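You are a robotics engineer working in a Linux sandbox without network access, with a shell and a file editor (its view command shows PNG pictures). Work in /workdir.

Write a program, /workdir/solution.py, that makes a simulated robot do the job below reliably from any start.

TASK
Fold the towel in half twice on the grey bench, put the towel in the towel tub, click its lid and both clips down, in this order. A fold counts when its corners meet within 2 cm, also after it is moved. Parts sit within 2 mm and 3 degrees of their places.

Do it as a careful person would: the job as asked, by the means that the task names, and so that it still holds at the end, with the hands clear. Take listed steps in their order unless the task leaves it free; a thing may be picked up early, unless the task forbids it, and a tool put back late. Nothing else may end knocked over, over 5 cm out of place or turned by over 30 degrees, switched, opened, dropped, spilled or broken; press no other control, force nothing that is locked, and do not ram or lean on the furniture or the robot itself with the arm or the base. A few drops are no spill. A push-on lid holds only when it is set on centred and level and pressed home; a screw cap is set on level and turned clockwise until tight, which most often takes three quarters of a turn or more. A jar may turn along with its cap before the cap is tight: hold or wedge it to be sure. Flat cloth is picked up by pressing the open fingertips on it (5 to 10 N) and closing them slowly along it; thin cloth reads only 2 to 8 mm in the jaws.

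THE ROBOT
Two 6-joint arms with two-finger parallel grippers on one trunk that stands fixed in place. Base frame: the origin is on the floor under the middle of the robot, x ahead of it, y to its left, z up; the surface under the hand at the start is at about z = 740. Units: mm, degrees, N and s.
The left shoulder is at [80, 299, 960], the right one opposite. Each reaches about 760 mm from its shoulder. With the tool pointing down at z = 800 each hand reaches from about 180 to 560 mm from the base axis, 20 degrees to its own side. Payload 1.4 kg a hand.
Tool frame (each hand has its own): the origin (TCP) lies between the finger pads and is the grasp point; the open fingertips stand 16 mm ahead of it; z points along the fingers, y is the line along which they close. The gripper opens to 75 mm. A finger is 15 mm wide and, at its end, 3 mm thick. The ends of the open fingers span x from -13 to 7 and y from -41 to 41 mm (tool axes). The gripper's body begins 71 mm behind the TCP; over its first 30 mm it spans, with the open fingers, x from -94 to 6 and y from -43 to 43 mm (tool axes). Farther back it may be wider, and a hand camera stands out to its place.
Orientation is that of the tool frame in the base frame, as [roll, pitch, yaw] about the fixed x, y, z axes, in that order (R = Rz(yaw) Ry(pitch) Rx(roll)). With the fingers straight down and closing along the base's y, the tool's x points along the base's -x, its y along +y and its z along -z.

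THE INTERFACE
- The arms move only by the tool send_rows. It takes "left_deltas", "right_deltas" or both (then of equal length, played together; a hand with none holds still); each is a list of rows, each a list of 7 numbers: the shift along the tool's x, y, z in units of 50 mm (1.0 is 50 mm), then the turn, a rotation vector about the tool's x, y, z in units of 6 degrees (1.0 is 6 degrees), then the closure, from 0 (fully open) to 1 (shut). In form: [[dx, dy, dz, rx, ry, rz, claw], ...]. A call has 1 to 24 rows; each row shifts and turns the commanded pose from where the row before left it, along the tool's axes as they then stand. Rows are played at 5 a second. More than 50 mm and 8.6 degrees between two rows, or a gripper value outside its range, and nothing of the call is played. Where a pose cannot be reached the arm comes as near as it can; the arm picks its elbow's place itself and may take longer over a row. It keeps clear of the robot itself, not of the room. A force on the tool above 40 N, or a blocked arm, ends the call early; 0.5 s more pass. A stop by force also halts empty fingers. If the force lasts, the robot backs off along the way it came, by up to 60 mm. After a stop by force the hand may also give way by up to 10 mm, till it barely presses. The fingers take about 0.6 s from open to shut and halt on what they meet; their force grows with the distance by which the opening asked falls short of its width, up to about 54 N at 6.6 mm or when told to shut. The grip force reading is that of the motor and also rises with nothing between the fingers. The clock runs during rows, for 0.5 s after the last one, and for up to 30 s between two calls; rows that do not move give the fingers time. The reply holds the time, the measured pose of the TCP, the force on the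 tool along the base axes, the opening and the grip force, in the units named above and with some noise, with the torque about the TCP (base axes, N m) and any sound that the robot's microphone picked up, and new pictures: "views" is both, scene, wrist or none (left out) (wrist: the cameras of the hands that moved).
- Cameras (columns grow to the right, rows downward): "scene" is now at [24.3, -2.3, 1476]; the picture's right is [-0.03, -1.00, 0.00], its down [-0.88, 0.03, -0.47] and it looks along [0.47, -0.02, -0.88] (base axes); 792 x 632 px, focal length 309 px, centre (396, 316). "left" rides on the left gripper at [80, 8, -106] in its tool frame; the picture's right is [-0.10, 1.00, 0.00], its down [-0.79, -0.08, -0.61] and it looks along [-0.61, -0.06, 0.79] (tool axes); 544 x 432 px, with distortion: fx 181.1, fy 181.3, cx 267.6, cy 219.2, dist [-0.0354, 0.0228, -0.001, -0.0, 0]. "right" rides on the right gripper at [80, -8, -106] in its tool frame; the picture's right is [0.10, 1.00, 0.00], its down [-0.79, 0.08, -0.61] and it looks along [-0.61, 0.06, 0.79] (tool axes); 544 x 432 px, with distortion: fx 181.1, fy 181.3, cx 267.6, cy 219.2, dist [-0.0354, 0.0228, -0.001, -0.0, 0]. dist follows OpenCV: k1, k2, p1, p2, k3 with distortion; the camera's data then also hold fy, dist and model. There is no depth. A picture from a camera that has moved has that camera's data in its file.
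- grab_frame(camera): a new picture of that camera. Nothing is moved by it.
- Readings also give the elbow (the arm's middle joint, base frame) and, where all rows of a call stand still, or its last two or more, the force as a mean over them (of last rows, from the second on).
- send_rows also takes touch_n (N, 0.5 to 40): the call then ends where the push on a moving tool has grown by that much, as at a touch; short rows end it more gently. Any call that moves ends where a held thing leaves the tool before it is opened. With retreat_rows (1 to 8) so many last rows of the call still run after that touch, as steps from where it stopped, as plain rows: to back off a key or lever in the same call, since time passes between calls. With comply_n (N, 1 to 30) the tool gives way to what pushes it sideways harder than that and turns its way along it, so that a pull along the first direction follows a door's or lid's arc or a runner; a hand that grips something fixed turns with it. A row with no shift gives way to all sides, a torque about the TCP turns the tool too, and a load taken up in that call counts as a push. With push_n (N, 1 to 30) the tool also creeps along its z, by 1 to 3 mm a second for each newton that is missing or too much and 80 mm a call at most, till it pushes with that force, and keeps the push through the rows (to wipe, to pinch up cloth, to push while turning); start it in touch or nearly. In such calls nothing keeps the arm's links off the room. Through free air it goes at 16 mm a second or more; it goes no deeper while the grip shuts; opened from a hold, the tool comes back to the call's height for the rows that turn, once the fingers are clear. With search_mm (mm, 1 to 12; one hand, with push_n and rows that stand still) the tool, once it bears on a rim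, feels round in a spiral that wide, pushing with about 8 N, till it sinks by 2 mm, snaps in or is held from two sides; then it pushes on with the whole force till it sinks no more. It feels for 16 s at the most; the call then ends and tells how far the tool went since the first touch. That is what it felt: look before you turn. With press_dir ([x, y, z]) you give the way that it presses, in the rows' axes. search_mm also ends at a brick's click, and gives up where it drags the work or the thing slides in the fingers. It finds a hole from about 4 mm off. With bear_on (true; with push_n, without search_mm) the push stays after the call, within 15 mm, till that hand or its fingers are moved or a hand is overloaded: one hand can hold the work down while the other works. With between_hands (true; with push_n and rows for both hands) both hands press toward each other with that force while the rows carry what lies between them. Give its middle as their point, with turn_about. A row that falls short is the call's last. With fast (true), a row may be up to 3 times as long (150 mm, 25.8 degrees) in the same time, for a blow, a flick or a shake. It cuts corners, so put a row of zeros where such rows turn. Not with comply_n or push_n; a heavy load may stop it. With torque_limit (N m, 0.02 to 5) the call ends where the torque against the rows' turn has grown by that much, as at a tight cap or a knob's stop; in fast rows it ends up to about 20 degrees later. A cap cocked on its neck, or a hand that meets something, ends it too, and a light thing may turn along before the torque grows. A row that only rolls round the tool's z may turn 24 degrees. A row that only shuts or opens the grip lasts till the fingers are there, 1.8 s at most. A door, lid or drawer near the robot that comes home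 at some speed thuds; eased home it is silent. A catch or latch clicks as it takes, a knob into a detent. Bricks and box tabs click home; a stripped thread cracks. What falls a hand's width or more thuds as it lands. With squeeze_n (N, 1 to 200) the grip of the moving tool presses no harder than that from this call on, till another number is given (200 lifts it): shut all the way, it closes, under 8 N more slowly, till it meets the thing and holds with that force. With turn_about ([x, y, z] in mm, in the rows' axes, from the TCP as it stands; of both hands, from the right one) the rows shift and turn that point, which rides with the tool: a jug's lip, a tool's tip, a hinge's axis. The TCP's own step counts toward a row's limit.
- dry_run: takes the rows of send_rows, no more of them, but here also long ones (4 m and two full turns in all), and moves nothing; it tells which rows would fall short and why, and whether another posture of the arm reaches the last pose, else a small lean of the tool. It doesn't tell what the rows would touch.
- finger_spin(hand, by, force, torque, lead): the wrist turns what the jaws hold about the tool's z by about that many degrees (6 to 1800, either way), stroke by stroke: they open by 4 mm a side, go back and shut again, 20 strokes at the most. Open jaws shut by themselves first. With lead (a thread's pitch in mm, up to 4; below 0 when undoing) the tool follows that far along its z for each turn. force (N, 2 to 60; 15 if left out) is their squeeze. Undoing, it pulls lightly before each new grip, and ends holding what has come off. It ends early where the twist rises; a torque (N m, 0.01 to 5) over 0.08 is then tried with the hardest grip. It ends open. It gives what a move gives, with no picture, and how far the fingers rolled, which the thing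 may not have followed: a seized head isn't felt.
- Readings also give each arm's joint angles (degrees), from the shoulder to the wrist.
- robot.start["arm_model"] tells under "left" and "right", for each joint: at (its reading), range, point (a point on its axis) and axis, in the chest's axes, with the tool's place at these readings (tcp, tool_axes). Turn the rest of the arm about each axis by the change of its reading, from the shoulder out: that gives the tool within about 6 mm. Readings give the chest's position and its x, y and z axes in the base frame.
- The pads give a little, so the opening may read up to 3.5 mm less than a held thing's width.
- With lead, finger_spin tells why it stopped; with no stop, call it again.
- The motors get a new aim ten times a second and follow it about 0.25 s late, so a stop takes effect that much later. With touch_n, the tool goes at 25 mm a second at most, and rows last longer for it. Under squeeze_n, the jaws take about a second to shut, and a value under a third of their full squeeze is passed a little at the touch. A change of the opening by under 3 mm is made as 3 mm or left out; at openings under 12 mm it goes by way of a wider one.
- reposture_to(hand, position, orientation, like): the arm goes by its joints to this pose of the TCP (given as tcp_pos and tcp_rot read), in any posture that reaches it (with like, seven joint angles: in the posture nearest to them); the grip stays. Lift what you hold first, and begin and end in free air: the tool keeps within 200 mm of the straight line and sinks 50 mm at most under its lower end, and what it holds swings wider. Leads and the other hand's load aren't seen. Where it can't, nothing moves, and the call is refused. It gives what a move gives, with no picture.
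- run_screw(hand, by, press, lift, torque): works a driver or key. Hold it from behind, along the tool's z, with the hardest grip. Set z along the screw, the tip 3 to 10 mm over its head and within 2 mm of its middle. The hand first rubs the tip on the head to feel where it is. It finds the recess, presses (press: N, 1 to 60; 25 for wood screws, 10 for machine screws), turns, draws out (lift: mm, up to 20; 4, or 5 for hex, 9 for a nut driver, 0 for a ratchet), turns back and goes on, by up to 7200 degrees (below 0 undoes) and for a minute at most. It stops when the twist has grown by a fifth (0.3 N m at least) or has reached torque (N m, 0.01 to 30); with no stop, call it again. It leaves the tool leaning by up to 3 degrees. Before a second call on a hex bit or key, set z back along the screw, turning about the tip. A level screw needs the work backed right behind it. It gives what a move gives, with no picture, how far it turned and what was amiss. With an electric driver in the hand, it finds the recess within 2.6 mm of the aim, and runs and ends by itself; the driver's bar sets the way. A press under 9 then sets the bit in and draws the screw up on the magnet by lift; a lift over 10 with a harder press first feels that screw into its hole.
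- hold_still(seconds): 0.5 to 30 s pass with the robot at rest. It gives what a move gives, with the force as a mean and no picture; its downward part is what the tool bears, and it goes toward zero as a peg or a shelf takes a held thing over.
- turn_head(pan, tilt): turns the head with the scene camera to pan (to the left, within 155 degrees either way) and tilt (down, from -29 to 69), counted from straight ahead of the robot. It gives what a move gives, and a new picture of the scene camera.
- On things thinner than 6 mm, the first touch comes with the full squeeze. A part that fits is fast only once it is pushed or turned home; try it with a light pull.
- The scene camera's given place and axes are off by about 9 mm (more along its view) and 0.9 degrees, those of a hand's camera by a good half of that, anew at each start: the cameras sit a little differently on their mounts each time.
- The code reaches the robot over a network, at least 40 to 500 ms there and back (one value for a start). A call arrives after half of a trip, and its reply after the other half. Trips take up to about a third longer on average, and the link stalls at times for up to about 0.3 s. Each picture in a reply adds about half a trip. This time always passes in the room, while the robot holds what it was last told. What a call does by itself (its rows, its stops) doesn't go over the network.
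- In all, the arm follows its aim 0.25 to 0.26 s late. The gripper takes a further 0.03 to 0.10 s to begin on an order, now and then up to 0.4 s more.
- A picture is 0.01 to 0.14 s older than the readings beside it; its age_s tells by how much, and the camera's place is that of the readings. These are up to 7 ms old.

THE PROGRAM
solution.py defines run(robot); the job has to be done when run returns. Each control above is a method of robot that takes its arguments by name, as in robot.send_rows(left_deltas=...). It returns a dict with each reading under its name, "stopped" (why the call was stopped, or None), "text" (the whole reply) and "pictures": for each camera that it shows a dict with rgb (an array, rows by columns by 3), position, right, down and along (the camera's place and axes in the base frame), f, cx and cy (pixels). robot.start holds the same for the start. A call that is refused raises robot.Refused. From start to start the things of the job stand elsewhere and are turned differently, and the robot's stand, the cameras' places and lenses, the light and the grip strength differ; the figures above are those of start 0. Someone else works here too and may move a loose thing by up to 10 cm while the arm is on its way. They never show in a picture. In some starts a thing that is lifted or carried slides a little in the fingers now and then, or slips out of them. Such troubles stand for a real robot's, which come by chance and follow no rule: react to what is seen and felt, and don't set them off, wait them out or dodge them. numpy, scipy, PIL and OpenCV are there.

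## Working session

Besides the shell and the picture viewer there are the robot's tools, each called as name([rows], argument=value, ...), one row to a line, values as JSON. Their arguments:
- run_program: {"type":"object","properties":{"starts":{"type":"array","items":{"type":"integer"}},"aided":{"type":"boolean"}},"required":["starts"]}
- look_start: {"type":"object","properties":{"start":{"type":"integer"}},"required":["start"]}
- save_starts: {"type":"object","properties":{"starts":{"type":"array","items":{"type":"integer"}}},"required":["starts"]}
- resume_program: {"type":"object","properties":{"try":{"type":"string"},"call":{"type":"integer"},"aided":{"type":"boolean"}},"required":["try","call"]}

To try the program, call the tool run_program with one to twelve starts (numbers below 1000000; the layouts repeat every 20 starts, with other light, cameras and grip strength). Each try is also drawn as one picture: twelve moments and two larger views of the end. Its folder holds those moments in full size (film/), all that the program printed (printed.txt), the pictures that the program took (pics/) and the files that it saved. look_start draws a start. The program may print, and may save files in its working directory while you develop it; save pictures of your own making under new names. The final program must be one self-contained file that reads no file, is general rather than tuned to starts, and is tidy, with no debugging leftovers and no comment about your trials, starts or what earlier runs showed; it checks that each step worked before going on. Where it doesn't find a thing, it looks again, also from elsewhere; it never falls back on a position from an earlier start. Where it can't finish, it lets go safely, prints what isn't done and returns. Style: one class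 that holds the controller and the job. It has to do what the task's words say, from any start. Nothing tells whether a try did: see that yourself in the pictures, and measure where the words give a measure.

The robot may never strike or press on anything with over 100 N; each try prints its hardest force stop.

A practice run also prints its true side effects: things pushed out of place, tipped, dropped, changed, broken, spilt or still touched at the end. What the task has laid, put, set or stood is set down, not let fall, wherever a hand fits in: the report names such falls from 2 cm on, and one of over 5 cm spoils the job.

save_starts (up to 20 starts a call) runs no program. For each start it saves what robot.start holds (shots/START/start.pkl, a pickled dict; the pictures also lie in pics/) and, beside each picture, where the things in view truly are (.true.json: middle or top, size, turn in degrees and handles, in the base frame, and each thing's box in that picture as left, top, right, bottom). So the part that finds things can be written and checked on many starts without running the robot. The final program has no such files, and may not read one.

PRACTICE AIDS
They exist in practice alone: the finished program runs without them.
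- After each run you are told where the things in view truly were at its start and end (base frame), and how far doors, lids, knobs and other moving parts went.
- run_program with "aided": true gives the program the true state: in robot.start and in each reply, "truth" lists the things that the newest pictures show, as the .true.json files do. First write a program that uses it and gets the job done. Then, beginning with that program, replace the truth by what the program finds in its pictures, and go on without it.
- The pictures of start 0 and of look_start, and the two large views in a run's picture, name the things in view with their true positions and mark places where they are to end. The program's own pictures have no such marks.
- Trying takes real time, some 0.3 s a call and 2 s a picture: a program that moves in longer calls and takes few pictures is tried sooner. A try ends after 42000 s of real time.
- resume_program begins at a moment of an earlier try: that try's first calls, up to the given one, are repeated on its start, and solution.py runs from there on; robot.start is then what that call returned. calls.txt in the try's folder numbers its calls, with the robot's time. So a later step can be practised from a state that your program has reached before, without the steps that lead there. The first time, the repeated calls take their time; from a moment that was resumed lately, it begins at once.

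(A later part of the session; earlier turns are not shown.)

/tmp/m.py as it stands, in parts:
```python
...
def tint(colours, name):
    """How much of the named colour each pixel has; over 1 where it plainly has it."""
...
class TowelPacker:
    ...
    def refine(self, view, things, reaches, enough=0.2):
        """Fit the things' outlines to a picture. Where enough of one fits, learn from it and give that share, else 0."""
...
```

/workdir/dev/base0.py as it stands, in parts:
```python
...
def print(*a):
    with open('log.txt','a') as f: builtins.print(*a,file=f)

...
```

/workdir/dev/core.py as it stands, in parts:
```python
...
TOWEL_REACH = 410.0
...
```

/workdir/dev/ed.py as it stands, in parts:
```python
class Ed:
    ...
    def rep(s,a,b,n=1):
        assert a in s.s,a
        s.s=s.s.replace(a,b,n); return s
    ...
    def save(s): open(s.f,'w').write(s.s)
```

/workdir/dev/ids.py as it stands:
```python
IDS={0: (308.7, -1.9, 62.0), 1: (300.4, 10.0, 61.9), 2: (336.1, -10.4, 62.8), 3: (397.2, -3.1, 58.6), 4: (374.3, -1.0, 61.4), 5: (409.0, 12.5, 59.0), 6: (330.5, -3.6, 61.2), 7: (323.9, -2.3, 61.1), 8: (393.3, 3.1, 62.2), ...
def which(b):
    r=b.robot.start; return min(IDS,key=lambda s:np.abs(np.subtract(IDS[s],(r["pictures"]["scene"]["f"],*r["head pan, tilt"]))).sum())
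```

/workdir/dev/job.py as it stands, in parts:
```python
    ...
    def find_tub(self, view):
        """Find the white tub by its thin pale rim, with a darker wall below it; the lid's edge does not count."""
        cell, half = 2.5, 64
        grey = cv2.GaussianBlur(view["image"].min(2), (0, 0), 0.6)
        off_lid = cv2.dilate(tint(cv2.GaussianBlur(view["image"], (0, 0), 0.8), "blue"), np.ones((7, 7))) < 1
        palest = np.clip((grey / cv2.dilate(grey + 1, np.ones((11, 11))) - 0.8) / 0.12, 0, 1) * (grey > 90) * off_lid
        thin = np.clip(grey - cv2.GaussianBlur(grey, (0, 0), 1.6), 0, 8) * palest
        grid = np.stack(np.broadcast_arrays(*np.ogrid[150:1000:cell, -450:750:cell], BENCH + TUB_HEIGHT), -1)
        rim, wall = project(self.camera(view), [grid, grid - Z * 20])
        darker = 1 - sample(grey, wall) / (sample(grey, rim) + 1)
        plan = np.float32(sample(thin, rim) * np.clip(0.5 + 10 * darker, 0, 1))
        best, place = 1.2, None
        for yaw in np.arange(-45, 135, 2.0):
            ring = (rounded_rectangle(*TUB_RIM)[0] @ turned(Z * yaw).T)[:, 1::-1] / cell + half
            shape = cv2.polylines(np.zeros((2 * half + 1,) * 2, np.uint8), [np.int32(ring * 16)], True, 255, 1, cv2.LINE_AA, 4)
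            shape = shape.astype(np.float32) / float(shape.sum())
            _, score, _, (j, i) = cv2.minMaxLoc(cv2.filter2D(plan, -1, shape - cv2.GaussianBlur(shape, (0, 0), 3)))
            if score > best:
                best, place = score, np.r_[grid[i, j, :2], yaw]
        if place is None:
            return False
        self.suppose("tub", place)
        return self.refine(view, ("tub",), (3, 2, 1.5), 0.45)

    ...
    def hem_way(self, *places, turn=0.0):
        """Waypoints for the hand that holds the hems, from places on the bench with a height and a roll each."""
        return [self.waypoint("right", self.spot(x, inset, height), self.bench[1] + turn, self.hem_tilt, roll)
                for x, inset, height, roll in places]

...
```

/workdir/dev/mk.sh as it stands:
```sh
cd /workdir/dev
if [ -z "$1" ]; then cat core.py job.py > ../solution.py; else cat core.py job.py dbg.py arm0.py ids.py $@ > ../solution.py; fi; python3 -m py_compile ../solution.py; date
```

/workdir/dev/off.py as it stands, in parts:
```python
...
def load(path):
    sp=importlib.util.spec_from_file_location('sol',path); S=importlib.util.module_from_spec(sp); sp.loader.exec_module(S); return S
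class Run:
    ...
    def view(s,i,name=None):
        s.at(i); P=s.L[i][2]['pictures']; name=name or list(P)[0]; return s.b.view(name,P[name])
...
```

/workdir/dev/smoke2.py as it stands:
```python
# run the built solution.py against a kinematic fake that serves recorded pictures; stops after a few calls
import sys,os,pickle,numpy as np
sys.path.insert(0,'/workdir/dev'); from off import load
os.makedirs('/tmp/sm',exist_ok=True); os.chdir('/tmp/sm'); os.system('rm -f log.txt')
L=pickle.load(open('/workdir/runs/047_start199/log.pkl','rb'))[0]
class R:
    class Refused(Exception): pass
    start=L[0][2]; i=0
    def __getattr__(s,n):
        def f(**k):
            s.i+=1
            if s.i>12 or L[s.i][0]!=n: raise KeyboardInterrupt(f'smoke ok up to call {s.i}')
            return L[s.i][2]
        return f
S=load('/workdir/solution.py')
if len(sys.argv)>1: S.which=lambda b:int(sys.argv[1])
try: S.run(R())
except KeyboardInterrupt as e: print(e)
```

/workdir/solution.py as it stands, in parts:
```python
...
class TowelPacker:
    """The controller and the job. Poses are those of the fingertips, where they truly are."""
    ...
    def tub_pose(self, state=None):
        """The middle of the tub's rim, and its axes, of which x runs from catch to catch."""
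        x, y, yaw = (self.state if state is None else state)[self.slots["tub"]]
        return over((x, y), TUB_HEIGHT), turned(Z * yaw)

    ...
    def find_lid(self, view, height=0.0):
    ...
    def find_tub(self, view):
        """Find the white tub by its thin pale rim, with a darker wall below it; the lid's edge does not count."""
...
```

```bash
cd /workdir/dev && sed -n 340,670p job.py
```

```text
            hems, turn = self.hems
            x, yaw = hems[0] + HEM_GRIP[self.layers], self.bench[1] + turn
            p, outside = self.spot(x, -5, height), self.spot(x, -37, height)
            R = self.attitude("right", [p, outside], yaw, 15, 55)
            self.move(35, 8, right=[dict(p=outside + Z * 60, R=R, opening=FULL_OPENING), dict(p=outside)])
            self.move(10, right=[dict(p=p - Z * 2), {}] + [dict(p=p - Z * opening / 30, opening=opening) for opening in (60, 48, 36, 24)])
            self.move(hold=4, squeeze=HEM_SQUEEZE, right=dict(opening=0))
            hold = (self.place_of(self.pose("right")[0]) - hems) @ turned(Z * turn)
            self.hem_tilt = np.degrees(np.arcsin(R[:, 2] @ toward(yaw)))
            if holds_all() and self.move(18, right=self.hem_way((x, 0, 25, 50))) and holds_all():
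                return x, hold[:2]
            overhang = -hems[1] + (4 if self.opening("right") < thickest else -7)
            self.move(10, right=[dict(p=p + Z * 4, R=R), dict(opening=30), {}, dict(p=outside)])
            self.see_folded()
        raise RuntimeError("cannot grip all layers of the folded towel")

    def carry_hems(self, way, step=16, hold=0):
        if self.opening("right") < EMPTY or not self.move(step, hold=hold, right=way):
            raise RuntimeError("the towel slipped from the fingers")

    def second_fold(self):
        """Lift the strip's right end, which draws its left end near, and lay the one on the other.

        The held end is first set down beyond the other, where it shows how far it reaches from the fingers."""
        x, (ahead, depth) = self.take_hems()
        hanging = self.hem_way((x, 0, 200, 10), (x, 45, 165, 0))
        self.carry_hems(self.hem_way((x, 12, 80, 30), (x, 5, 160, 15)) + hanging, hold=1)
        outline = self.place_of(self.see_towel(self.view("right")))
        middle, turn, size = box_round(outline[outline[:, 1] > outline[:, 1].max() - 80])
        axes, goal = turned(Z * turn), np.array([ahead, size[1] / 2 - depth, 0])

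        def way(shift, *places):
            return self.hem_way(*[(*(middle + axes @ (goal + shift + Y * along))[:2], height, roll)
                                  for along, height, roll in places], turn=turn)

        def see_corner():
            outline = (self.place_of(self.see_towel(self.view("right"), 4)) - middle) @ axes
            end = extent(outline, -X * 68, 90, 60)[1]
            return np.array([extent(outline, Y * (end - 5), 0, 10)[0], end, 0])

        approach = (-95, 135, -15), (-45, 90, -28), (-34, 68, -30)
        landing = (-14, 42, -30), (-5, 24, -26), (0, 13, -20)
        self.carry_hems(way(Y * 18, *approach, *landing), hold=1)
        reach = see_corner() - Y * 18 - X * RAISED_CORNER
        self.carry_hems(way(0, (-15, 70, -30), (-95, 160, -15)) + hanging + way(Y * -6, *approach), hold=1)
        shift = np.clip(np.nan_to_num(see_corner() - reach), (-5, -14, 0), (7, 16, 0)) - Y * LAYER_CREEP
        self.carry_hems(way(shift, *landing), hold=1)
        self.move(16, right=[dict(opening=16), dict(opening=30), {}, *way(shift, (8, 30, -20), (14, 60, -20))])
        self.layers, self.hems = 4, (middle + axes @ (goal + Y * depth), turn + 180)

    def turn_packet(self):
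        """Turn the twice folded towel half round, so that its hems come to the bench's end."""
        for _ in range(4):
            middle, turn = self.see_folded(), self.hems[1]
            if abs(turn) < 15:
                return
            self.slide_folded(middle, (middle[0], PACKET_LENGTH / 2 - OVERHANG[4]), 10 + turn / 2, 10 - turn / 2)
            self.hems = np.array([middle[0], -OVERHANG[4], 0]), 0
        raise RuntimeError("cannot turn the folded towel")

    def take_packet(self):
        """Take up the twice folded towel by its hems, and let it hang."""
        x, (_, depth) = self.take_hems()
        self.drape = PACKET_LENGTH - depth
        self.carry_hems(self.hem_way((x, 22, 80, 25), (x, 90, 155, 0), (x, 120, self.drape + 30, 0), (x, 90, self.drape + 85, 0)))

    def look_past_packet(self):
        """Take the hanging towel aside, and find the tub anew."""
        self.move(22, 6, hold=1, right=self.hem_way((TOWEL_REACH, 0, self.drape + 85, 0)))
        self.look_for("tub")

    def lay_packet(self):
        """Set the hanging towel's fold down at one end of the tub and draw the rest down toward the other.

        The hand leans well over as the fold lands, since a bend at the fingers shifts one half along the other."""

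        def at(along, height, lean):
            rim, R = self.tub_pose()
            yaw = wrapped(heading(R[:, 1]) - 45, 180) + 45
            p = over(rim + toward(yaw - 90) * along + toward(yaw) * (HEM_GRIP[4] - 5), height)
            return dict(p=p, R=facing(yaw, self.hem_tilt, -lean))

        drape, end = self.drape, 105 - self.drape
        self.move(22, 6, hold=2, right=at(55, drape + 85, 12))
        if not self.refine(self.view("scene"), ("tub",), (3, 2, 1.5), 0.35):
            self.look_past_packet()
            self.move(22, 6, hold=2, right=at(55, drape + 85, 12))
        self.carry_hems([at(56, drape + 42, 36), at(92, drape + 18, 45), at(90, drape + 6, 45), at(35, drape - 30, 44),
                         at(end + 40, 80, 37), at(end + 11, 40, 34), at(end + 4, 24, 28), at(end, 13, 20)], 14)
        self.move(12, right=[dict(opening=16), dict(opening=30), {}, at(end - 8, 30, 20), at(end - 14, 60, 20), at(end - 14, 100, 20)])

    # ---- The tub ----

    def take_tub(self):
        """Grip the tub's left wall."""

        def at_wall(height, inward=0):
            rim, R = self.tub_pose()
            yaw = wrapped(heading(R[:, 0]), 90)
            half = np.abs(toward(yaw + 90) @ R[:, :2]) @ TUB_RIM[:2] / 2
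            p = rim + toward(yaw + 90) * half - toward(yaw) * 30 - Z * 24
            return dict(p=p + Z * height - toward(yaw + 90) * inward, R=self.attitude("left", [p, p + Z * 100], yaw, 15))

        for _ in range(4):
            self.travel(left=dict(at_wall(100, 60), opening=45))
            if self.refine(self.view("left"), ("tub",), (14, 8, 4, 2), 0.35):
                self.move(20, hold=1, left=[at_wall(50), at_wall(10), at_wall(0), {}, dict(opening=0)])
                if EMPTY < self.opening("left") < 10:
                    return
            self.release("left")
            self.park("left")
            self.look_for("tub", "lid")
        raise RuntimeError("cannot grip the tub")

    def fetch_tub(self):
        """Slide the held tub round the lid to where both hands reach it."""
        (rim, R), (tip, hand_R), taken = self.tub_pose(), self.pose("left"), self.lid_outline()
        turn = turned(Z * wrapped(self.bench[1] - heading(R[:, 0]), 90))
        half = np.abs(turned(Z * -self.bench[1]) @ turn @ R)[:2, :2] @ (CLIP_PIVOT[0], TUB_RIM[1] / 2 + 2)
        x, inset, _ = self.place_of(rim)
        lane = max(x - 8, min(x + 8, taken[:, 0].max() + half[0] + 8))
        goal = (max(380, self.homes["lid"][0][0] + 10),
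                max(half[1] + 10, min(taken[:, 1].min() - half[1] - 20, self.place_of(Y * -60)[1])))
        self.move(18, 4, hold=1, left=[dict(p=self.spot(*place, TUB_HEIGHT) + turn @ (tip - rim), R=turn @ hand_R)
                                       for place in ((lane, inset - 50), (lane, goal[1]), goal)])
        new_tip, new_R = self.pose("left")
        turn = turned(Z * turn_of(new_R @ hand_R.T)[2])
        self.suppose("tub", (*(new_tip + turn @ (rim - tip))[:2], heading(turn @ R[:, 0])), (8, 8, 4))
        self.release("left", opening=30, lift=100)
        seen = self.refine(self.view("left"), ("tub",), (18, 10, 4, 2), 0.3)
        self.park("left")
        if not (seen and self.refine(self.view("scene"), ("tub",), (3, 2, 1.5), 0.35)):
            self.look_past_packet()

    def pack(self):
        """Put the folded towel in the tub."""
        self.turn_packet()
        self.slide_to_edge(OVERHANG[4])
        self.look_for("tub", "lid")
        self.take_tub()
        self.take_packet()
        self.fetch_tub()
        self.lay_packet()
        self.park("right")
        view = self.view("scene")
        self.suppose("tub", self.state[self.slots["tub"]], (6, 6, 3))
        if not self.refine(view, ("tub",), (4, 2, 1.5), 0.55):
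            self.look_for("tub")
        rim, R = self.tub_pose()
        if not (np.abs((self.see_towel(view, 12) - rim) @ R)[:, :2] < np.array(TUB_RIM[:2]) / 2 + 8).all():
            raise RuntimeError("the towel does not lie inside the tub")

    # ---- The lid ----

    def lid_turn(self, R):
        """The turn, mostly none or a quarter to the left, that brings the lid in line with these axes."""
        return wrapped(heading(R[:, 0]) - heading(self.lid_pose()[1][:, 0]) - 45, 180) + 45

    def take_handle(self, yaw, goal, goal_R):
        """Grip the lid's handle with the hand's heading nearest to yaw, tilted so that it can bring it to the goal."""
        there = self.attitude("left", [over(goal, SEAT + HANDLE_GRIP + 30)], yaw + self.lid_turn(goal_R), 20)
        tilt = np.degrees(np.arccos(-there[2, 2]))
        for height in (110, 0):
            lid, lid_R = self.lid_pose()
            quarters = round((yaw - heading(lid_R[:, 0])) / 90)
            p, R = lid + lid_R[:, 2] * HANDLE_GRIP, lid_R @ facing(90 * quarters, tilt)
            if height:
                self.travel(left=dict(p=p + Z * height, R=R, opening=FULL_OPENING if quarters % 2 else 45))
                if not self.refine(self.view("left"), ("lid",), (14, 8, 4, 2)):
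                    return False
        self.move(20, left=[dict(p=p + Z * 35, R=R), dict(p=p + Z * 10), dict(p=p), {}, {}, dict(opening=0)])
        tip, R = self.pose("left")
        self.grip = R.T @ (lid - tip), R.T @ lid_R
        if self.opening("left") > 10 and self.see_held_lid("left"):
            return np.linalg.norm(self.grip[0]) < HANDLE_GRIP + 8
        return False

    def see_held_lid(self, *cameras):
        """Measure how the lid sits in the hand."""
        tip, hand_R = self.pose("left")
        p, R = tip + hand_R @ self.grip[0], hand_R @ self.grip[1]
        yaw = heading(R[:, 0])
        self.suppose("lid", (*(p - Z * BENCH), *turn_of(R @ turned(-Z * yaw))[:2], yaw), (4, 4, 3, 2, 2, 2))
        shares = [self.refine(self.view(name), ("lid",), (4, 2, 2) if name == "scene" else (24, 14, 8, 4, 2), 0.15)
                  for name in cameras]
        p, R = self.lid_pose()
        self.grip, self.held = (hand_R.T @ (p - tip), hand_R.T @ R), (p, R, self.aim["left"])
        return any(shares)

    def carry_lid(self, p, R):
        """The waypoint that brings the held lid from where it was last seen to this pose."""
        lid, lid_R, aim = self.held
        return dict(p=p + R @ lid_R.T @ (aim["p"] - lid), R=R @ lid_R.T @ aim["R"])

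    def set_lid(self):
        """Carry the held lid over the tub, centre it by sight, and press it on. True where it snapped home."""
        rim, R = self.tub_pose()
        seat, (lid, lid_R) = over(rim, SEAT), self.lid_pose()
        R = turned(Z * (heading(lid_R[:, 0]) + self.lid_turn(R)))
        if not self.move(20, 6, hold=2, left=[self.carry_lid(over(lid, SEAT + 35), turned(Z * heading(lid_R[:, 0]))),
                                              self.carry_lid(seat + Z * 35, R), self.carry_lid(seat + Z * 25, R)]):
            return False
        for height in (17, 15):
            if not (self.see_held_lid("left", "scene") and self.move(8, hold=1, left=self.carry_lid(seat + Z * height, R))):
                return False
        self.heard = ""
        self.move(4, left=[self.carry_lid(seat, R), dict(force=-Z * 2)])
        for radius in (6, 12):
            if "snap" not in self.heard:
                self.move(left=[self.carry_lid(seat + toward(angle) * radius, R) for angle in range(0, 400, 40)]
                          + [self.carry_lid(seat, R)])
        for force in (12, 25):
            self.move(left=dict(force=-Z * force))
            if "snap" in self.heard:
                break
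        self.move(left=dict(force=-Z))
        return self.see_held_lid("left", "scene") and "snap" in self.heard

    def put_lid_on(self):
        for _ in range(6):
            rest = self.lid_pose()
            if self.take_handle(-90, *self.tub_pose()):
                if self.set_lid():
                    return
                if self.opening("left") > 10:
                    lid, R = self.lid_pose()
                    self.move(20, 6, left=[self.carry_lid(over(lid, SEAT + 35), R),
                                           self.carry_lid(over(rest[0], SEAT + 35), rest[1]), self.carry_lid(*rest)])
            self.release("left")
            self.park("left")
            self.look_for("lid", "tub")
        raise RuntimeError("the lid does not snap onto the tub")

    def slide_tub(self, yaw, *places):
        """Slide the closed tub by its handle through these places, turning it to yaw on the way to the first."""
        R = turned(Z * yaw)
        self.move(14, 5, hold=1, left=[self.carry_lid(over(place, SEAT), R) for place in places])
        self.see_held_lid("left")
        self.release("left", lift=110)

    def see_closed_lid(self, hand):
        x, y, *_, yaw = self.state[self.slots["lid"]]
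        self.suppose("lid", (x, y, SEAT, 0, 0, yaw), (8, 8, 0.1, 0.05, 0.05, 4))
        return self.refine(self.view(hand), ("lid",), (20, 10, 4, 2))

    def close_clip(self, hand, force):
        """Sweep the clip on this hand's side down with one fingertip, bear on the lid with the other, and squeeze.

        True where it clicked."""
        side, opening, lid = SIDE[hand], 58.0, self.lid_pose()[0]
        lookout = self.waypoint(hand, lid + Y * side * 40 + Z * 130, self.bench[1], 20)
        self.travel(**{hand: dict(lookout, opening=opening)})
        if not self.see_closed_lid(hand):
            self.park(hand)
            self.look_for("closed_lid")
            return False
        lid, R = self.lid_pose()
        yaw, roll = wrapped(heading(R[:, 0]) + 90, 180), -30.0 * side
        outward = toward(yaw + 90 * side)
        pivot = lid + outward * CLIP_PIVOT[0] + Z * CLIP_PIVOT[1] - facing(yaw, 0, roll)[:, 1] * side * opening / 2
        points = [pivot + outward * out + Z * up for out, up in ((22, 55), (22, 15), (22, -4), (18, -15), (11, -23))]
        self.heard = ""
        self.move(30, 8, **{hand: [dict(p=points[0] + Z * 20, R=self.attitude(hand, points, yaw, 10, roll)), dict(p=points[0])]})
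        self.move(6, squeeze=200, **{hand: [dict(p=p) for p in points[1:]] + [dict(force=-Z * force)]})
        for squeeze in (8, 14, 20, 26):
            if "click" not in self.heard:
                self.move(**{hand: [dict(opening=opening - squeeze, p=points[-1] + Z * 0.5 * (k % 2)) for k in range(3)]})
        self.move(30, 8, **{hand: [dict(opening=opening + 10), {}, dict(force=NO_FORCE), dict(p=points[0] + Z * 40)]})
        return "click" in self.heard

    def close_clips(self):
        """Bring the tub in front of the robot, with a clip to either side, and close them."""
        (lid, R), (x, y, _) = self.lid_pose(), self.homes["lid"][0]
        yaw = heading(R[:, 0])
        self.slide_tub(yaw + wrapped(self.bench[1] + 135 - yaw, 180) - 45, (max(410, x + 40), min(y - 50, 100)))
        self.see_closed_lid("left")
        for hand in HANDS:
            if not any(self.close_clip(hand, force) for force in (16, 20, 24, 28)):
                raise RuntimeError(f"the {hand} clip does not click down")
            self.park(hand)

    def return_tub(self):
        """Slide the closed tub back to where it stood, a finger's width short of the wall."""
        home, R = self.homes["tub"]
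        home = home - toward(self.bench[1]) * 10
        for _ in range(3):
            if self.take_handle(-self.lid_turn(R), home, R):
                lid, lid_R = self.lid_pose()
                self.slide_tub(heading(lid_R[:, 0]) + self.lid_turn(R), (home[0] - 70, lid[1]), (home[0] - 20, home[1]), home)
                return
            self.release("left")
            self.park("left")
            self.look_for("closed_lid")
        raise RuntimeError("cannot grip the lid's handle")

    # ---- The job ----

    def give_up(self):
        """Set down whatever is held, let go, and take the hands away."""
        for hand in HANDS:
            try:
                if self.aim[hand]["opening"] == 0 and self.opening(hand) > EMPTY:
                    tip = self.pose(hand)[0]
                    self.move(15, **{hand: dict(p=over(tip, min(tip[2] - BENCH, 30)), force=NO_FORCE)})
                self.release(hand)
                self.park(hand)
            except (RuntimeError, self.robot.Refused) as trouble:
                print(f"The {hand} hand could not be taken away: {trouble}")

    def run(self):
        steps = [("find the things", self.survey), ("fold the towel once", self.first_fold),
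                 ("fold it again", self.second_fold), ("put it in the tub", self.pack),
                 ("click the lid on", self.put_lid_on), ("click both clips down", self.close_clips),
                 ("slide the tub back", self.return_tub)]
        for k, (_, step) in enumerate(steps):
            try:
                step()
            except (RuntimeError, self.robot.Refused) as trouble:
                print(f"Stopped: {trouble}. Not done: {', '.join(name for name, _ in steps[k:])}.")
                self.give_up()
                return
        self.park(*HANDS)
        print("The towel lies folded in the tub, and the lid and both clips are down.")


def run(robot):
    TowelPacker(robot).run()
```

```bash
cd /workdir/dev && cat ed.py off.py && cat t2.py | head -40 && cat > t3.py <<'EOF'
# find_tub on scene pictures with truth, state from the run: share and error for the current solution
import sys,glob,pickle,numpy as np,os
from off import *
S=load('/workdir/solution.py'); res=[]
for d in sorted(glob.glob('/workdir/runs/052_start*')+glob.glob('/workdir/runs/048_start*')):
    R=Run(S,d.split('/')[-1]); L=R.L; o=[]
    for i,(n,k,r) in enumerate(L):
        if 'scene' not in (r.get('pictures') or {}) or i==0: continue
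        T={x['name']:x for x in r['truth'] if 'centre' in x}
        if 'towel tub' not in T or T.get('blue tub lid',{'centre':[0,0,0]})['centre'][2]>770: continue
        B=S.TowelPacker(R); B.__dict__.update(pickle.loads(R.snaps[max(j for j in R.snaps if j<=i)])); R.b=B
        v=R.view(i,'scene')
        if i<8: B.find_lid(v)
        real=B.refine
        B.refine=lambda view,things,reaches,enough=0.2: real(view,things,reaches,0.2)
        sh=B.find_tub(v); e=np.linalg.norm(B.tub_pose()[0][:2]-T['towel tub']['centre'][:2]); o.append(f'{i}:{float(sh):.2f}/{e:.0f}'); res.append((sh,e))
    print(d[-12:],' '.join(o))
EOF
time python3 t3.py
```

```text
class Ed:
    def __init__(s,f): s.f='/workdir/dev/'+f; s.s=open(s.f).read()
    def rep(s,a,b,n=1):
        assert a in s.s,a
        s.s=s.s.replace(a,b,n); return s
    def cut(s,a,b,new=''):
        i=s.s.index(a); j=s.s.index(b,i+1) if b else len(s.s); s.s=s.s[:i]+new+s.s[j:]; return s
    def save(s): open(s.f,'w').write(s.s)
import pickle,numpy as np,sys,importlib.util
np.set_printoptions(precision=1,suppress=True,linewidth=200)
def load(path):
    sp=importlib.util.spec_from_file_location('sol',path); S=importlib.util.module_from_spec(sp); sp.loader.exec_module(S); return S
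class Run:
    def __init__(s,S,d):
        s.L,s.snaps=pickle.load(open(f'/workdir/runs/{d}/log.pkl','rb')); s.start=s.L[0][2]; s.Refused=Exception; s.b=S.TowelPacker(s)
    def at(s,i):
        s.b.reply=next(r for n,_,r in s.L[i::-1] if n!='grab_frame')
    def view(s,i,name=None):
        s.at(i); P=s.L[i][2]['pictures']; name=name or list(P)[0]; return s.b.view(name,P[name])
    def truth(s,i,name):
        return next(x for _,_,r in s.L[i::-1] for x in r.get('truth') or [] if x['name']==name and 'centre' in x)
    def corners(s,i): return np.array(s.truth(i,'towel')['own_corners'])
import sys,glob,pickle,numpy as np,os
from off import *
S=load('/workdir/solution.py')
for d,i in(('052_start224',2),('048_start202',2),('048_start203',2),('048_start208',2),('048_start215',68),('052_start225',72),('052_start233',74)):
    R=Run(S,d); B=R.b; B.__dict__.update(pickle.loads(R.snaps[max(j for j in R.snaps if j<=i)])); v=R.view(i,'scene')
    sh=B.find_tub(v); a=B.state[B.slots['tub']].copy(); B.__dict__.update(pickle.loads(R.snaps[max(j for j in R.snaps if j<=i)]))
    B.find_lid(v); sh2=B.find_tub(v); print(d,sh,a,'after lid',sh2,B.state[B.slots['tub']],B.state[:6],R.truth(i,'towel tub')['centre'],R.truth(i,'blue tub lid')['centre'])
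048_start200 2:0.86/15 49:0.88/5 63:0.96/2 66:0.68/2 73:0.97/0 75:0.97/0
048_start201 2:0.83/1 55:0.91/7 61:0.89/6 75:0.93/3 78:0.63/3 85:0.94/2 87:0.95/2
048_start202 2:0.88/15 51:0.92/13 65:1.00/7 68:0.78/6 75:0.99/6 77:0.99/6
048_start203 2:0.76/16 67:0.75/17 81:0.95/10 84:0.64/10 91:0.95/10 93:0.94/10
048_start205 2:0.79/7 55:0.84/7 69:0.70/1 72:0.23/223 79:0.88/2 81:0.91/2
048_start208 2:0.84/17 49:0.85/5 63:0.98/3 66:0.72/3 73:0.94/2 75:0.97/2
048_start209 2:0.82/5 68:0.81/15 82:0.74/9 85:0.74/10 92:0.96/10 94:0.97/10
048_start211 2:0.90/5 51:0.89/12 65:0.93/7 68:0.71/6 75:0.90/5 77:0.90/5
048_start212 2:0.94/11 57:0.96/10 71:0.93/7 74:0.62/7 81:0.91/8 83:0.93/8
048_start215 2:0.78/7 51:0.83/18 65:0.90/10 68:0.52/65 75:0.87/9 77:0.87/9
048_start217 2:0.94/20 49:0.95/6 64:0.92/4 67:0.65/5 74:0.89/6 76:0.90/6
048_start219 2:0.77/19 49:0.85/2 63:0.90/2 66:0.56/2 73:0.96/2 75:0.96/2
052_start222 2:0.86/9 112:0.83/10 113:0.89/7 114:0.88/7 130:0.93/2 133:0.67/2 140:0.92/2 148:0.95/2 172:0.90/3
052_start223 2:0.89/16 51:0.89/18 65:0.98/9 68:0.66/10 75:0.96/9
052_start224 2:0.90/14 49:0.90/15 63:0.96/11 66:0.79/10 73:0.93/10
052_start225 2:0.90/10 55:0.90/8 69:0.75/4 72:0.51/56 79:0.96/2
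052_start226 2:0.90/16 57:0.90/7 71:0.91/6 74:0.66/4 81:0.89/5
052_start227 2:0.88/5 53:0.94/14 67:0.97/10 70:0.74/10 77:0.91/10
052_start230 2:0.86/5 99:0.88/7 113:0.94/5 116:0.72/6 123:1.00/6
052_start233 2:0.86/23 57:0.90/17 71:0.76/10 74:0.54/57 81:0.94/11
052_start234 2:0.88/16 58:0.88/8 72:0.89/4 75:0.68/3 82:0.88/3
052_start236 2:0.95/16 49:0.94/14 63:0.97/13 66:0.78/12 73:0.98/12
052_start237 2:0.72/17 49:0.73/2 55:0.85/3 69:0.97/6 72:0.64/6 79:0.97/7
052_start238 2:0.85/8 52:0.85/8 66:0.57/5 67:0.57/4 68:0.62/4 71:0.45/214 74:0.63/3 84:0.96/2 85:0.96/2 90:0.96/1
real	1m35.963s
user	1m33.939s
sys	0m1.242s
```

```bash
cd /workdir/dev && python3 - <<'EOF'
from ed import Ed
e=Ed('job.py')
e.rep('''with a darker wall below it; the lid's edge does not count."""''','''with a darker wall below it; the edges of lid and towel do not count."""''')
e.rep('''        off_lid = cv2.dilate(tint(cv2.GaussianBlur(view["image"], (0, 0), 0.8), "blue"), np.ones((7, 7))) < 1
''','''        soft = cv2.GaussianBlur(view["image"], (0, 0), 0.8)
        clear = cv2.dilate(np.maximum(tint(soft, "blue"), tint(soft, "green")), np.ones((7, 7))) < 1
''')
e.rep("* (grey > 90) * off_lid","* (grey > 90) * clear")
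e.rep('return self.refine(view, ("tub",), (3, 2, 1.5), 0.45)','return self.refine(view, ("tub",), (3, 2, 1.5), 0.58)')
e.save()
EOF
sh mk.sh; time python3 t3.py
```

```text
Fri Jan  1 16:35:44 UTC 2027
048_start200 2:0.86/15 49:0.88/5 63:0.96/2 66:0.68/2 73:0.97/0 75:0.97/0
048_start201 2:0.83/1 55:0.91/7 61:0.89/6 75:0.93/3 78:0.63/3 85:0.94/2 87:0.95/2
048_start202 2:0.88/15 51:0.92/13 65:1.00/7 68:0.78/6 75:0.99/6 77:0.99/6
048_start203 2:0.76/16 67:0.75/17 81:0.95/10 84:0.64/10 91:0.95/10 93:0.94/10
048_start205 2:0.79/7 55:0.84/7 69:0.70/1 72:0.23/223 79:0.88/2 81:0.91/2
048_start208 2:0.84/17 49:0.85/5 63:0.98/3 66:0.72/3 73:0.94/2 75:0.97/2
048_start209 2:0.82/5 68:0.81/15 82:0.74/9 85:0.74/10 92:0.96/10 94:0.97/10
048_start211 2:0.90/5 51:0.89/12 65:0.93/7 68:0.71/6 75:0.90/5 77:0.90/5
048_start212 2:0.94/11 57:0.96/10 71:0.93/7 74:0.62/7 81:0.91/8 83:0.93/8
048_start215 2:0.78/7 51:0.83/18 65:0.90/10 68:0.52/65 75:0.87/9 77:0.87/9
048_start217 2:0.94/20 49:0.95/6 64:0.92/4 67:0.65/5 74:0.88/6 76:0.90/6
048_start219 2:0.77/19 49:0.85/2 63:0.90/2 66:0.56/2 73:0.96/2 75:0.96/2
052_start222 2:0.86/9 112:0.83/10 113:0.89/7 114:0.88/7 130:0.93/2 133:0.67/2 140:0.92/2 148:0.95/2 172:0.90/3
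052_start223 2:0.89/16 51:0.89/18 65:0.98/9 68:0.66/10 75:0.96/9
052_start224 2:0.90/14 49:0.90/15 63:0.96/11 66:0.79/10 73:0.93/10
052_start225 2:0.90/10 55:0.90/8 69:0.75/4 72:0.51/56 79:0.96/2
052_start226 2:0.90/16 57:0.90/7 71:0.91/6 74:0.66/4 81:0.89/5
052_start227 2:0.88/5 53:0.94/14 67:0.97/10 70:0.74/10 77:0.91/10
052_start230 2:0.86/5 99:0.88/7 113:0.94/5 116:0.72/6 123:1.00/6
052_start233 2:0.86/23 57:0.90/17 71:0.76/10 74:0.54/57 81:0.94/11
052_start234 2:0.88/16 58:0.88/8 72:0.89/4 75:0.68/3 82:0.88/3
052_start236 2:0.95/16 49:0.94/14 63:0.97/13 66:0.78/12 73:0.98/12
052_start237 2:0.72/17 49:0.73/2 55:0.85/3 69:0.97/6 72:0.64/6 79:0.97/7
052_start238 2:0.85/8 52:0.85/8 66:0.57/5 67:0.57/4 68:0.62/4 71:0.45/214 74:0.63/3 84:0.96/2 85:0.96/2 90:0.96/1
real	1m28.609s
user	1m27.811s
sys	0m0.940s
```

```bash
cd /workdir/dev && cat pm.py; python3 pm.py 3 200,60,620,380 1.2 052/238:52,66,68,71,74 048/205:72; cat ../runs/052_start238/log.txt | head -60 | cut -c1-220
```

```text
# montage by call index: pm.py cols crop(l,t,r,b|-) scale run:idx[,idx..] ...   idx may be "name+k": k-th picture after ...
import sys,pickle,numpy as np
from PIL import Image,ImageDraw
cols=int(sys.argv[1]); crop=None if sys.argv[2]=='-' else tuple(map(int,sys.argv[2].split(','))); sc=float(sys.argv[3]); ims=[]
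for a in sys.argv[4:]:
    r,ix=a.split(':'); b,s=r.split('/'); L=pickle.load(open(f'/workdir/runs/{b}_start{s}/log.pkl','rb'))[0]
    for i in map(int,ix.split(',')):
        while not L[i][2].get('pictures'): i+=1
        n,p=list(L[i][2]['pictures'].items())[0]; im=Image.fromarray(np.uint8(p['rgb']))
        if n=='scene': im=im.crop((210,170,560,448)).resize((544,432),Image.BICUBIC)
        if crop: im=im.crop(crop) if n!='scene' else im.resize((crop[2]-crop[0],crop[3]-crop[1]))
        im=im.resize((int(im.width*sc),int(im.height*sc)),Image.BICUBIC); ImageDraw.Draw(im).text((3,3),f'{s} #{i} {n}',fill='red'); ims.append(im)
w,h=ims[0].size; W=Image.new('RGB',(w*cols,h*((len(ims)+cols-1)//cols)))
for i,im in enumerate(ims): W.paste(im,(i%cols*w,i//cols*h))
W.save('/workdir/pics/z.png')
#1 t4 r4 park  l(260 561 241) e1 o75.1 r(257 -558 243) e4 o75.1 | d 280 294 352 351 x456 c0(305 -170 743) c3(327 182 741) top 764 tub(646 409 769 -101 0) lid(390 349 750 -89 0) clips 100 100
    refine (scene (lid) 0.83)(398 349 -0.00 -0.00 0.00 91)
    refine (scene (tub) 0.85)(653 404 79)
    refine (left (lid towel) 0.74)(392 345 0.00 -0.01 0.00 90)
    refine (right (lid towel) 0.76)(394 351 0.00 -0.01 0.00 91)
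#3 t11 r11 hover  l(474 128 53) e2 o38.1 r(459 -147 55) e5 o38.1 | 
    refine (left (towel) 0.54)
    refine (right (towel) 0.60)
    see_side (left 291)
    see_side (right 281)
    find_bench_end ((451 -203 740) 0.00)
#6 t16 r17 drag_towel  l(447 266 109) e4 o38.1 r(345 -17.0 70) e3 o74.8 | 
#7 t21 r29 drag_towel  r(295 -18.7 29.1) e2 o74.8 | d 296 294 356 350 x464 c0(258 -175 743) c3(284 181 741) top 748
#8 t23 r30 drag_towel  r(456 -143 74) e4 o74.8 | 
#9 t28 r33 hover  l(439 132 52) e3 o38.1 r(415 -143 54) e3 o38.9 | 
    see_side (left 290)
    see_side (right 296)
#12 t31 r42 press  l(435 130 1.9) e2 o38.1 r(413 -143 3.2) e3 o38.9 | 
    see_side (left 291)
    see_pinch (left (299 -2.0 5.4) 38)
    see_side (right 296)
    see_pinch (right (294 2.8 3.9) 39)
#15 t35 r57 press  l(433 130 1.5) e2 o38.1 r(410 -144 3.3) e2 o38.9 | d 296 294 356 351 x464 c0(258 -175 743) c3(284 181 741) top 748
    see_side (left 291)
    see_pinch (left (299 -0.67 5.3) 38)
    see_side (right 296)
    see_pinch (right (294 0.94 3.2) 39)
#18 t41 r85 pinch  l(433 131 1.5) e2 o1.9 r(410 -144 3.3) e2 o1.9 | d 258 258 357 357 x442 c0(279 -177 743) c3(301 180 741) top 758
    see_side (left 255)
    see_pinch (left (264 0.65 10.9) 1.9)
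    see_side (right 259)
    see_pinch (right (260 -0.75 7.3) 1.9)
#21 t46 r112 first_fold  l(295 96 153) e2 o1.9 r(296 -179 156) e1 o1.9 | d 7 14 354 352 x355 c0(293 -216 761) c3(299 138 755) top 909
#22 t50 r131 first_fold  l(467 98 11.5) e4 o1.9 r(467 -178 12.7) e5 o1.9 | d 8 7 357 356 x358 c0(336 -220 743) c3(329 137 741) top 764
#23 t53 r137 first_fold  l(497 98 55) e5 o30.0 r(496 -179 58) e3 o30.0 | d 8 7 357 356 x358 c0(334 -220 743) c3(328 137 741) top 756
#24 t58 r141 park  l(261 561 238) e3 o30.0 | 
#25 t62 r144 see_folded  r(431 -172 108) e2 o74.8 | 
    box ((404 158 3.0) 1.6 (156 358))
    see_folded ((409 -20.7 3.0) 1.6)
#27 t66 r146 take_hems  r(399 -239 3.0) e2 o74.8 | 
#28 t69 r149 take_hems  r(398 -208 -0.63) e2 o23.8 | 
#29 t72 r157 take_hems  r(399 -208 1.6) e1 o2.7 | d 8 7 353 352 x355 c0(336 -226 742) c3(325 127 741) top 755
#30 t74 r161 take_hems  r(399 -203 24.5) e1 o2.7 | d 7 7 349 349 x351 c0(337 -222 763) c3(325 127 741) top 774
    take_hems (399 (-9.0 16.0))
#32 t78 r177 second_fold  r(399 -156 164) e2 o2.7 | d 7 7 256 259 x258 c0(333 -169 910) c3(324 24.0 741) top 913
    box ((403 187 2.0) 0.35 (153 80))
#35 t83 r199 second_fold  r(395 26.5 16.8) e4 o2.7 | d 13 7 10 14 x16 c0(325 37 742) c3(324 27.0 741) top 762
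#39 t93 r233 second_fold  r(394 -31 70) e3 o2.7 | d 9 6 64 68 x68 c0(333 -1.0 799) c3(325 26.0 741) top 810
#42 t95 r243 second_fold  r(397 10.8 15.1) e3 o2.7 | d 13 7 5 17 x18 c0(331 27.0 744) c3(326 28.0 741) top 761
#44 t98 r252 second_fold  r(395 21.9 54) e6 o29.7 | d 8 6 4 13 x12 c0(330 32 743) c3(327 35 741) top 763
#45 t101 r253 see_folded  r(419 -26.4 107) e3 o74.8 | 
    box ((404 145 6.0) -1.3 (152 180))
    see_folded ((406 230 6.0) 179)
#47 t105 r257 slide_folded  r(406 -58 24.6) e4 o74.8 | 
#49 t114 r300 slide_folded  r(402 -136 27.5) e3 o74.8 | d 8 9 4 17 x12 c0(485 -218 741) c3(488 -220 738) top 765
#50 t118 r302 see_folded  r(429 -174 111) e1 o74.8 | 
    box ((411 65 6.0) 1.8 (151 177))
    see_folded ((413 -21.9 6.0) 1.8)
    refine (scene (tub) 0.85)(650 415 80)
    refine (scene (lid) 0.83)(394 353 -0.00 -0.00 0.00 91)
```

View /workdir/pics/z.png

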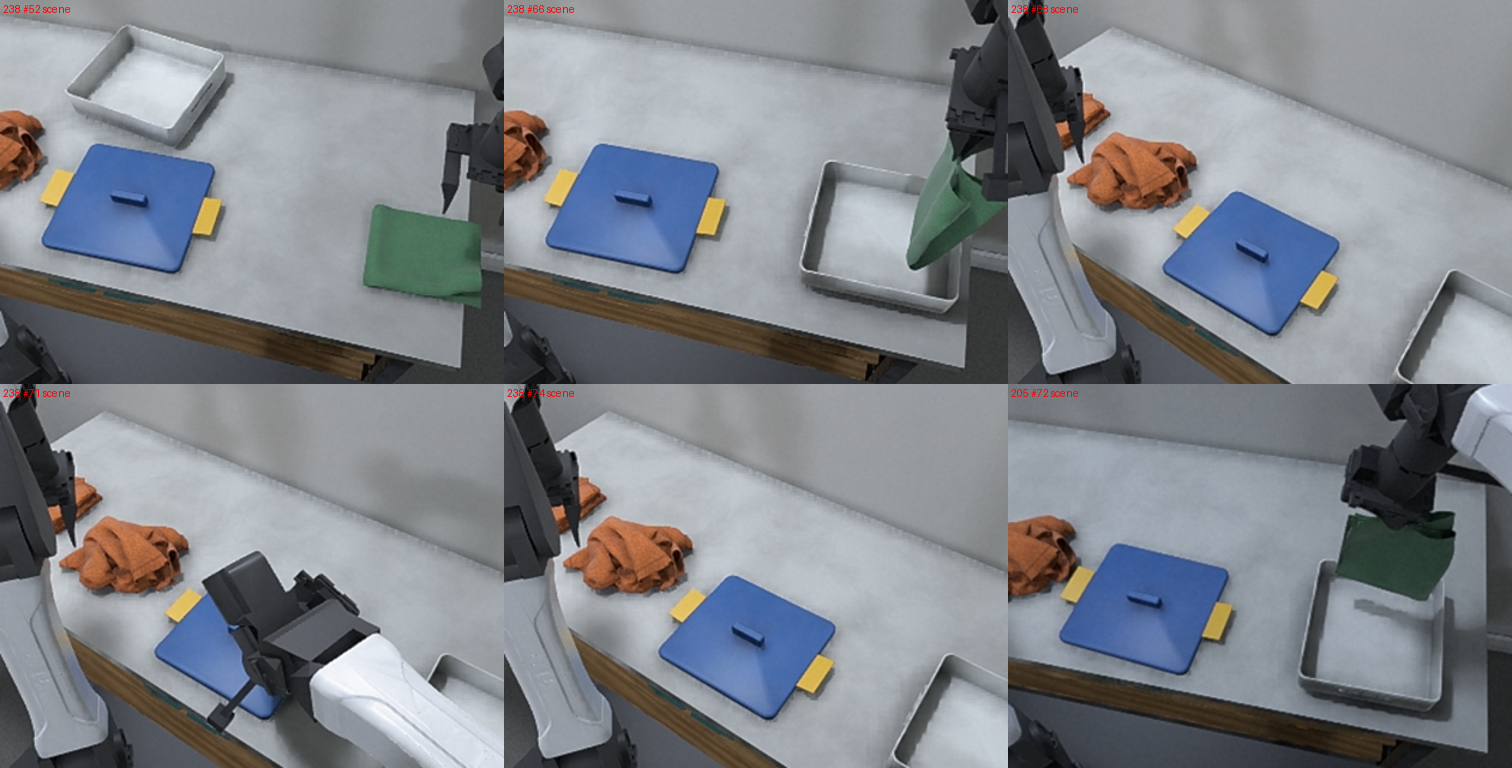

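```bash
cd /workdir/dev && cat ../runs/052_start238/log.txt | sed -n 60,90p | cut -c1-260; grep -h -A3 "fetch_tub\|release" ../runs/052_start2{23,24,25,26,27}/log.txt | grep -i "tub)" | head -20
```

```text
    refine (scene (lid) 0.83)(394 353 -0.00 -0.00 0.00 91)
#53 t123 r307 take_tub  l(631 474 137) e4 o45.1 | 
    refine (left (tub) 0.61)(650 415 80)
#55 t126 r310 take_tub  l(642 532 35) e3 o2.7 | 
#56 t129 r314 take_hems  r(427 -240 2.3) e3 o74.8 | 
#57 t135 r324 take_hems  r(430 -209 0.33) e1 o23.0 | d 8 7 3 14 x11 c0(485 -217 741) c3(487 -219 739) top 763
#58 t137 r336 take_hems  r(430 -207 4.6) e4 o5.1 | d 7 6 3 10 x10 c0(484 -219 750) c3(486 -221 748) top 764
#59 t138 r341 take_hems  r(429 -204 23.2) e2 o4.9 | d 7 6 4 11 x11 c0(483 -215 770) c3(485 -218 767) top 776
    take_hems (430 (16.8 17.7))
#60 t143 r362 take_packet  r(433 -113 237) e6 o4.9 | d 7 7 4 14 x12 c0(483 -104 988) c3(485 -108 990) top 990 tub(646 410 769 -101 0)
    take_packet (157 15.0)
#62 t153 r401 fetch_tub  l(381 51 33) e5 o2.7 | d 7 6 4 13 x12 c0(483 -106 989) c3(485 -110 990) top 991 tub(416 -56 769 -90 0)
#63 t155 r408 release  l(375 55 128) e7 o29.7 | d 7 6 4 13 x11 c0(483 -106 989) c3(485 -110 990) top 991
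    refine (left (tub) 0)(410 -62 91)
#65 t159 r421 park  l(260 561 239) e1 o29.7 | 
    refine (scene (tub) 0)(372 332 91)
    refine (scene (tub) 0.52)(365 331 91)
#70 t167 r448 lay_packet  r(350 217 227) e67 o4.9 | d 9 36 3 42 x36 c0(375 194 989) c3(376 191 989) top 989
    refine (scene (tub) 0)(365 331 91)
#73 t172 r466 lay_packet  r(432 -113 240) e2 o4.9 | d 6 9 6 19 x14 c0(485 -105 988) c3(486 -111 991) top 993
    refine (scene (tub) 0.54)(364 331 91)
#76 t178 r486 lay_packet  r(351 217 230) e66 o4.9 | d 10 38 3 44 x38 c0(378 194 990) c3(379 191 990) top 990
#79 t185 r515 lay_packet  r(364 357 46) e44 o5.1 | d 20 21 28 54 x47 c0(389 361 809) c3(386 334 802) top 813 lid(392 353 750 -89 0) clips 100 100
#81 t189 r532 lay_packet  r(362 360 97) e40 o29.7 | d 9 55 58 85 x82 c0(381 399 788) c3(369 347 813) top 813
#83 t196 r540 park  r(262 -558 240) e3 o29.7 | d 9 20 73 86 x84 c0(381 399 788) c3(328 349 795) top 813
    refine (scene (tub) 0)(364 331 91)
    refine (scene (tub) 0.96)(417 -57 90)
PRINT Stopped: the towel does not lie inside the tub. Not done: put it in the tub, click the lid on, click both clips down, slide the tub back.
#86 t199 r544 release  l(259 559 315) e6 o74.5 | 
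#87 t201 r545 park  l(259 560 238) e2 o74.5 | 
#88 t204 r547 release  r(261 -560 315) e5 o74.5 | 
    refine (left (tub) 0.76)(402 -127 93)
    refine (scene (tub) 0.98)(403 -122 93)
    refine (left (tub) 0.87)(395 -126 90)
    refine (scene (tub) 0.94)(396 -124 90)
    refine (left (tub) 0.49)(396 -61 0.63)
    refine (scene (tub) 0.75)(397 -61 0.60)
    refine (left (tub) 0.77)(387 -105 1.8)
    refine (scene (tub) 0.88)(389 -103 1.9)
    refine (left (tub) 0.80)(390 -122 -0.13)
    refine (scene (tub) 0.96)(389 -122 -0.21)
```

```bash
cd /workdir/dev && python3 - <<'EOF'
from ed import Ed
e=Ed('job.py')
e.rep("self.hem_way((TOWEL_REACH, 0, self.drape + 85, 0))","self.hem_way((TOWEL_REACH, -40, self.drape + 85, 0))")
e.save()
EOF
sh mk.sh && python3 mock.py 0 5 18 2>&1 | tail -8; sh mk.sh v1.py && python3 smoke2.py 2>&1 | tail -3; cat v1.py; cp core.py core_053.py; cp job.py job_053.py
```

```text
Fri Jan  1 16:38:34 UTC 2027
0 t239 home [-12.   0.] 0 ['lay_packet: T*[380. -65.] tilt 15/14', 'set_lid: lid [  0.  -0. -51.] 0']
5 t252 home [-12.  -0.] 0 ['park: stand left [341.1  86.1 894.8]', 'lay_packet: T*[390. -60.] tilt 15/14', 'set_lid: lid [ -0.   0. -51.] -0']
18 t260 home [-11.  -0.] 0 ['lay_packet: T*[400. -60.] tilt 15/14', 'set_lid: lid [ -0.   0. -51.] 0']
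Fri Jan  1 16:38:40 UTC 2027
smoke ok up to call 13
def variant(b):
    Exp.EXTRA={'lay_packet':['right'],'second_fold':['right']}
    if STOP: Exp.put_lid_on=Exp.close_clips=Exp.return_tub=lambda s:0
STOP=0
```

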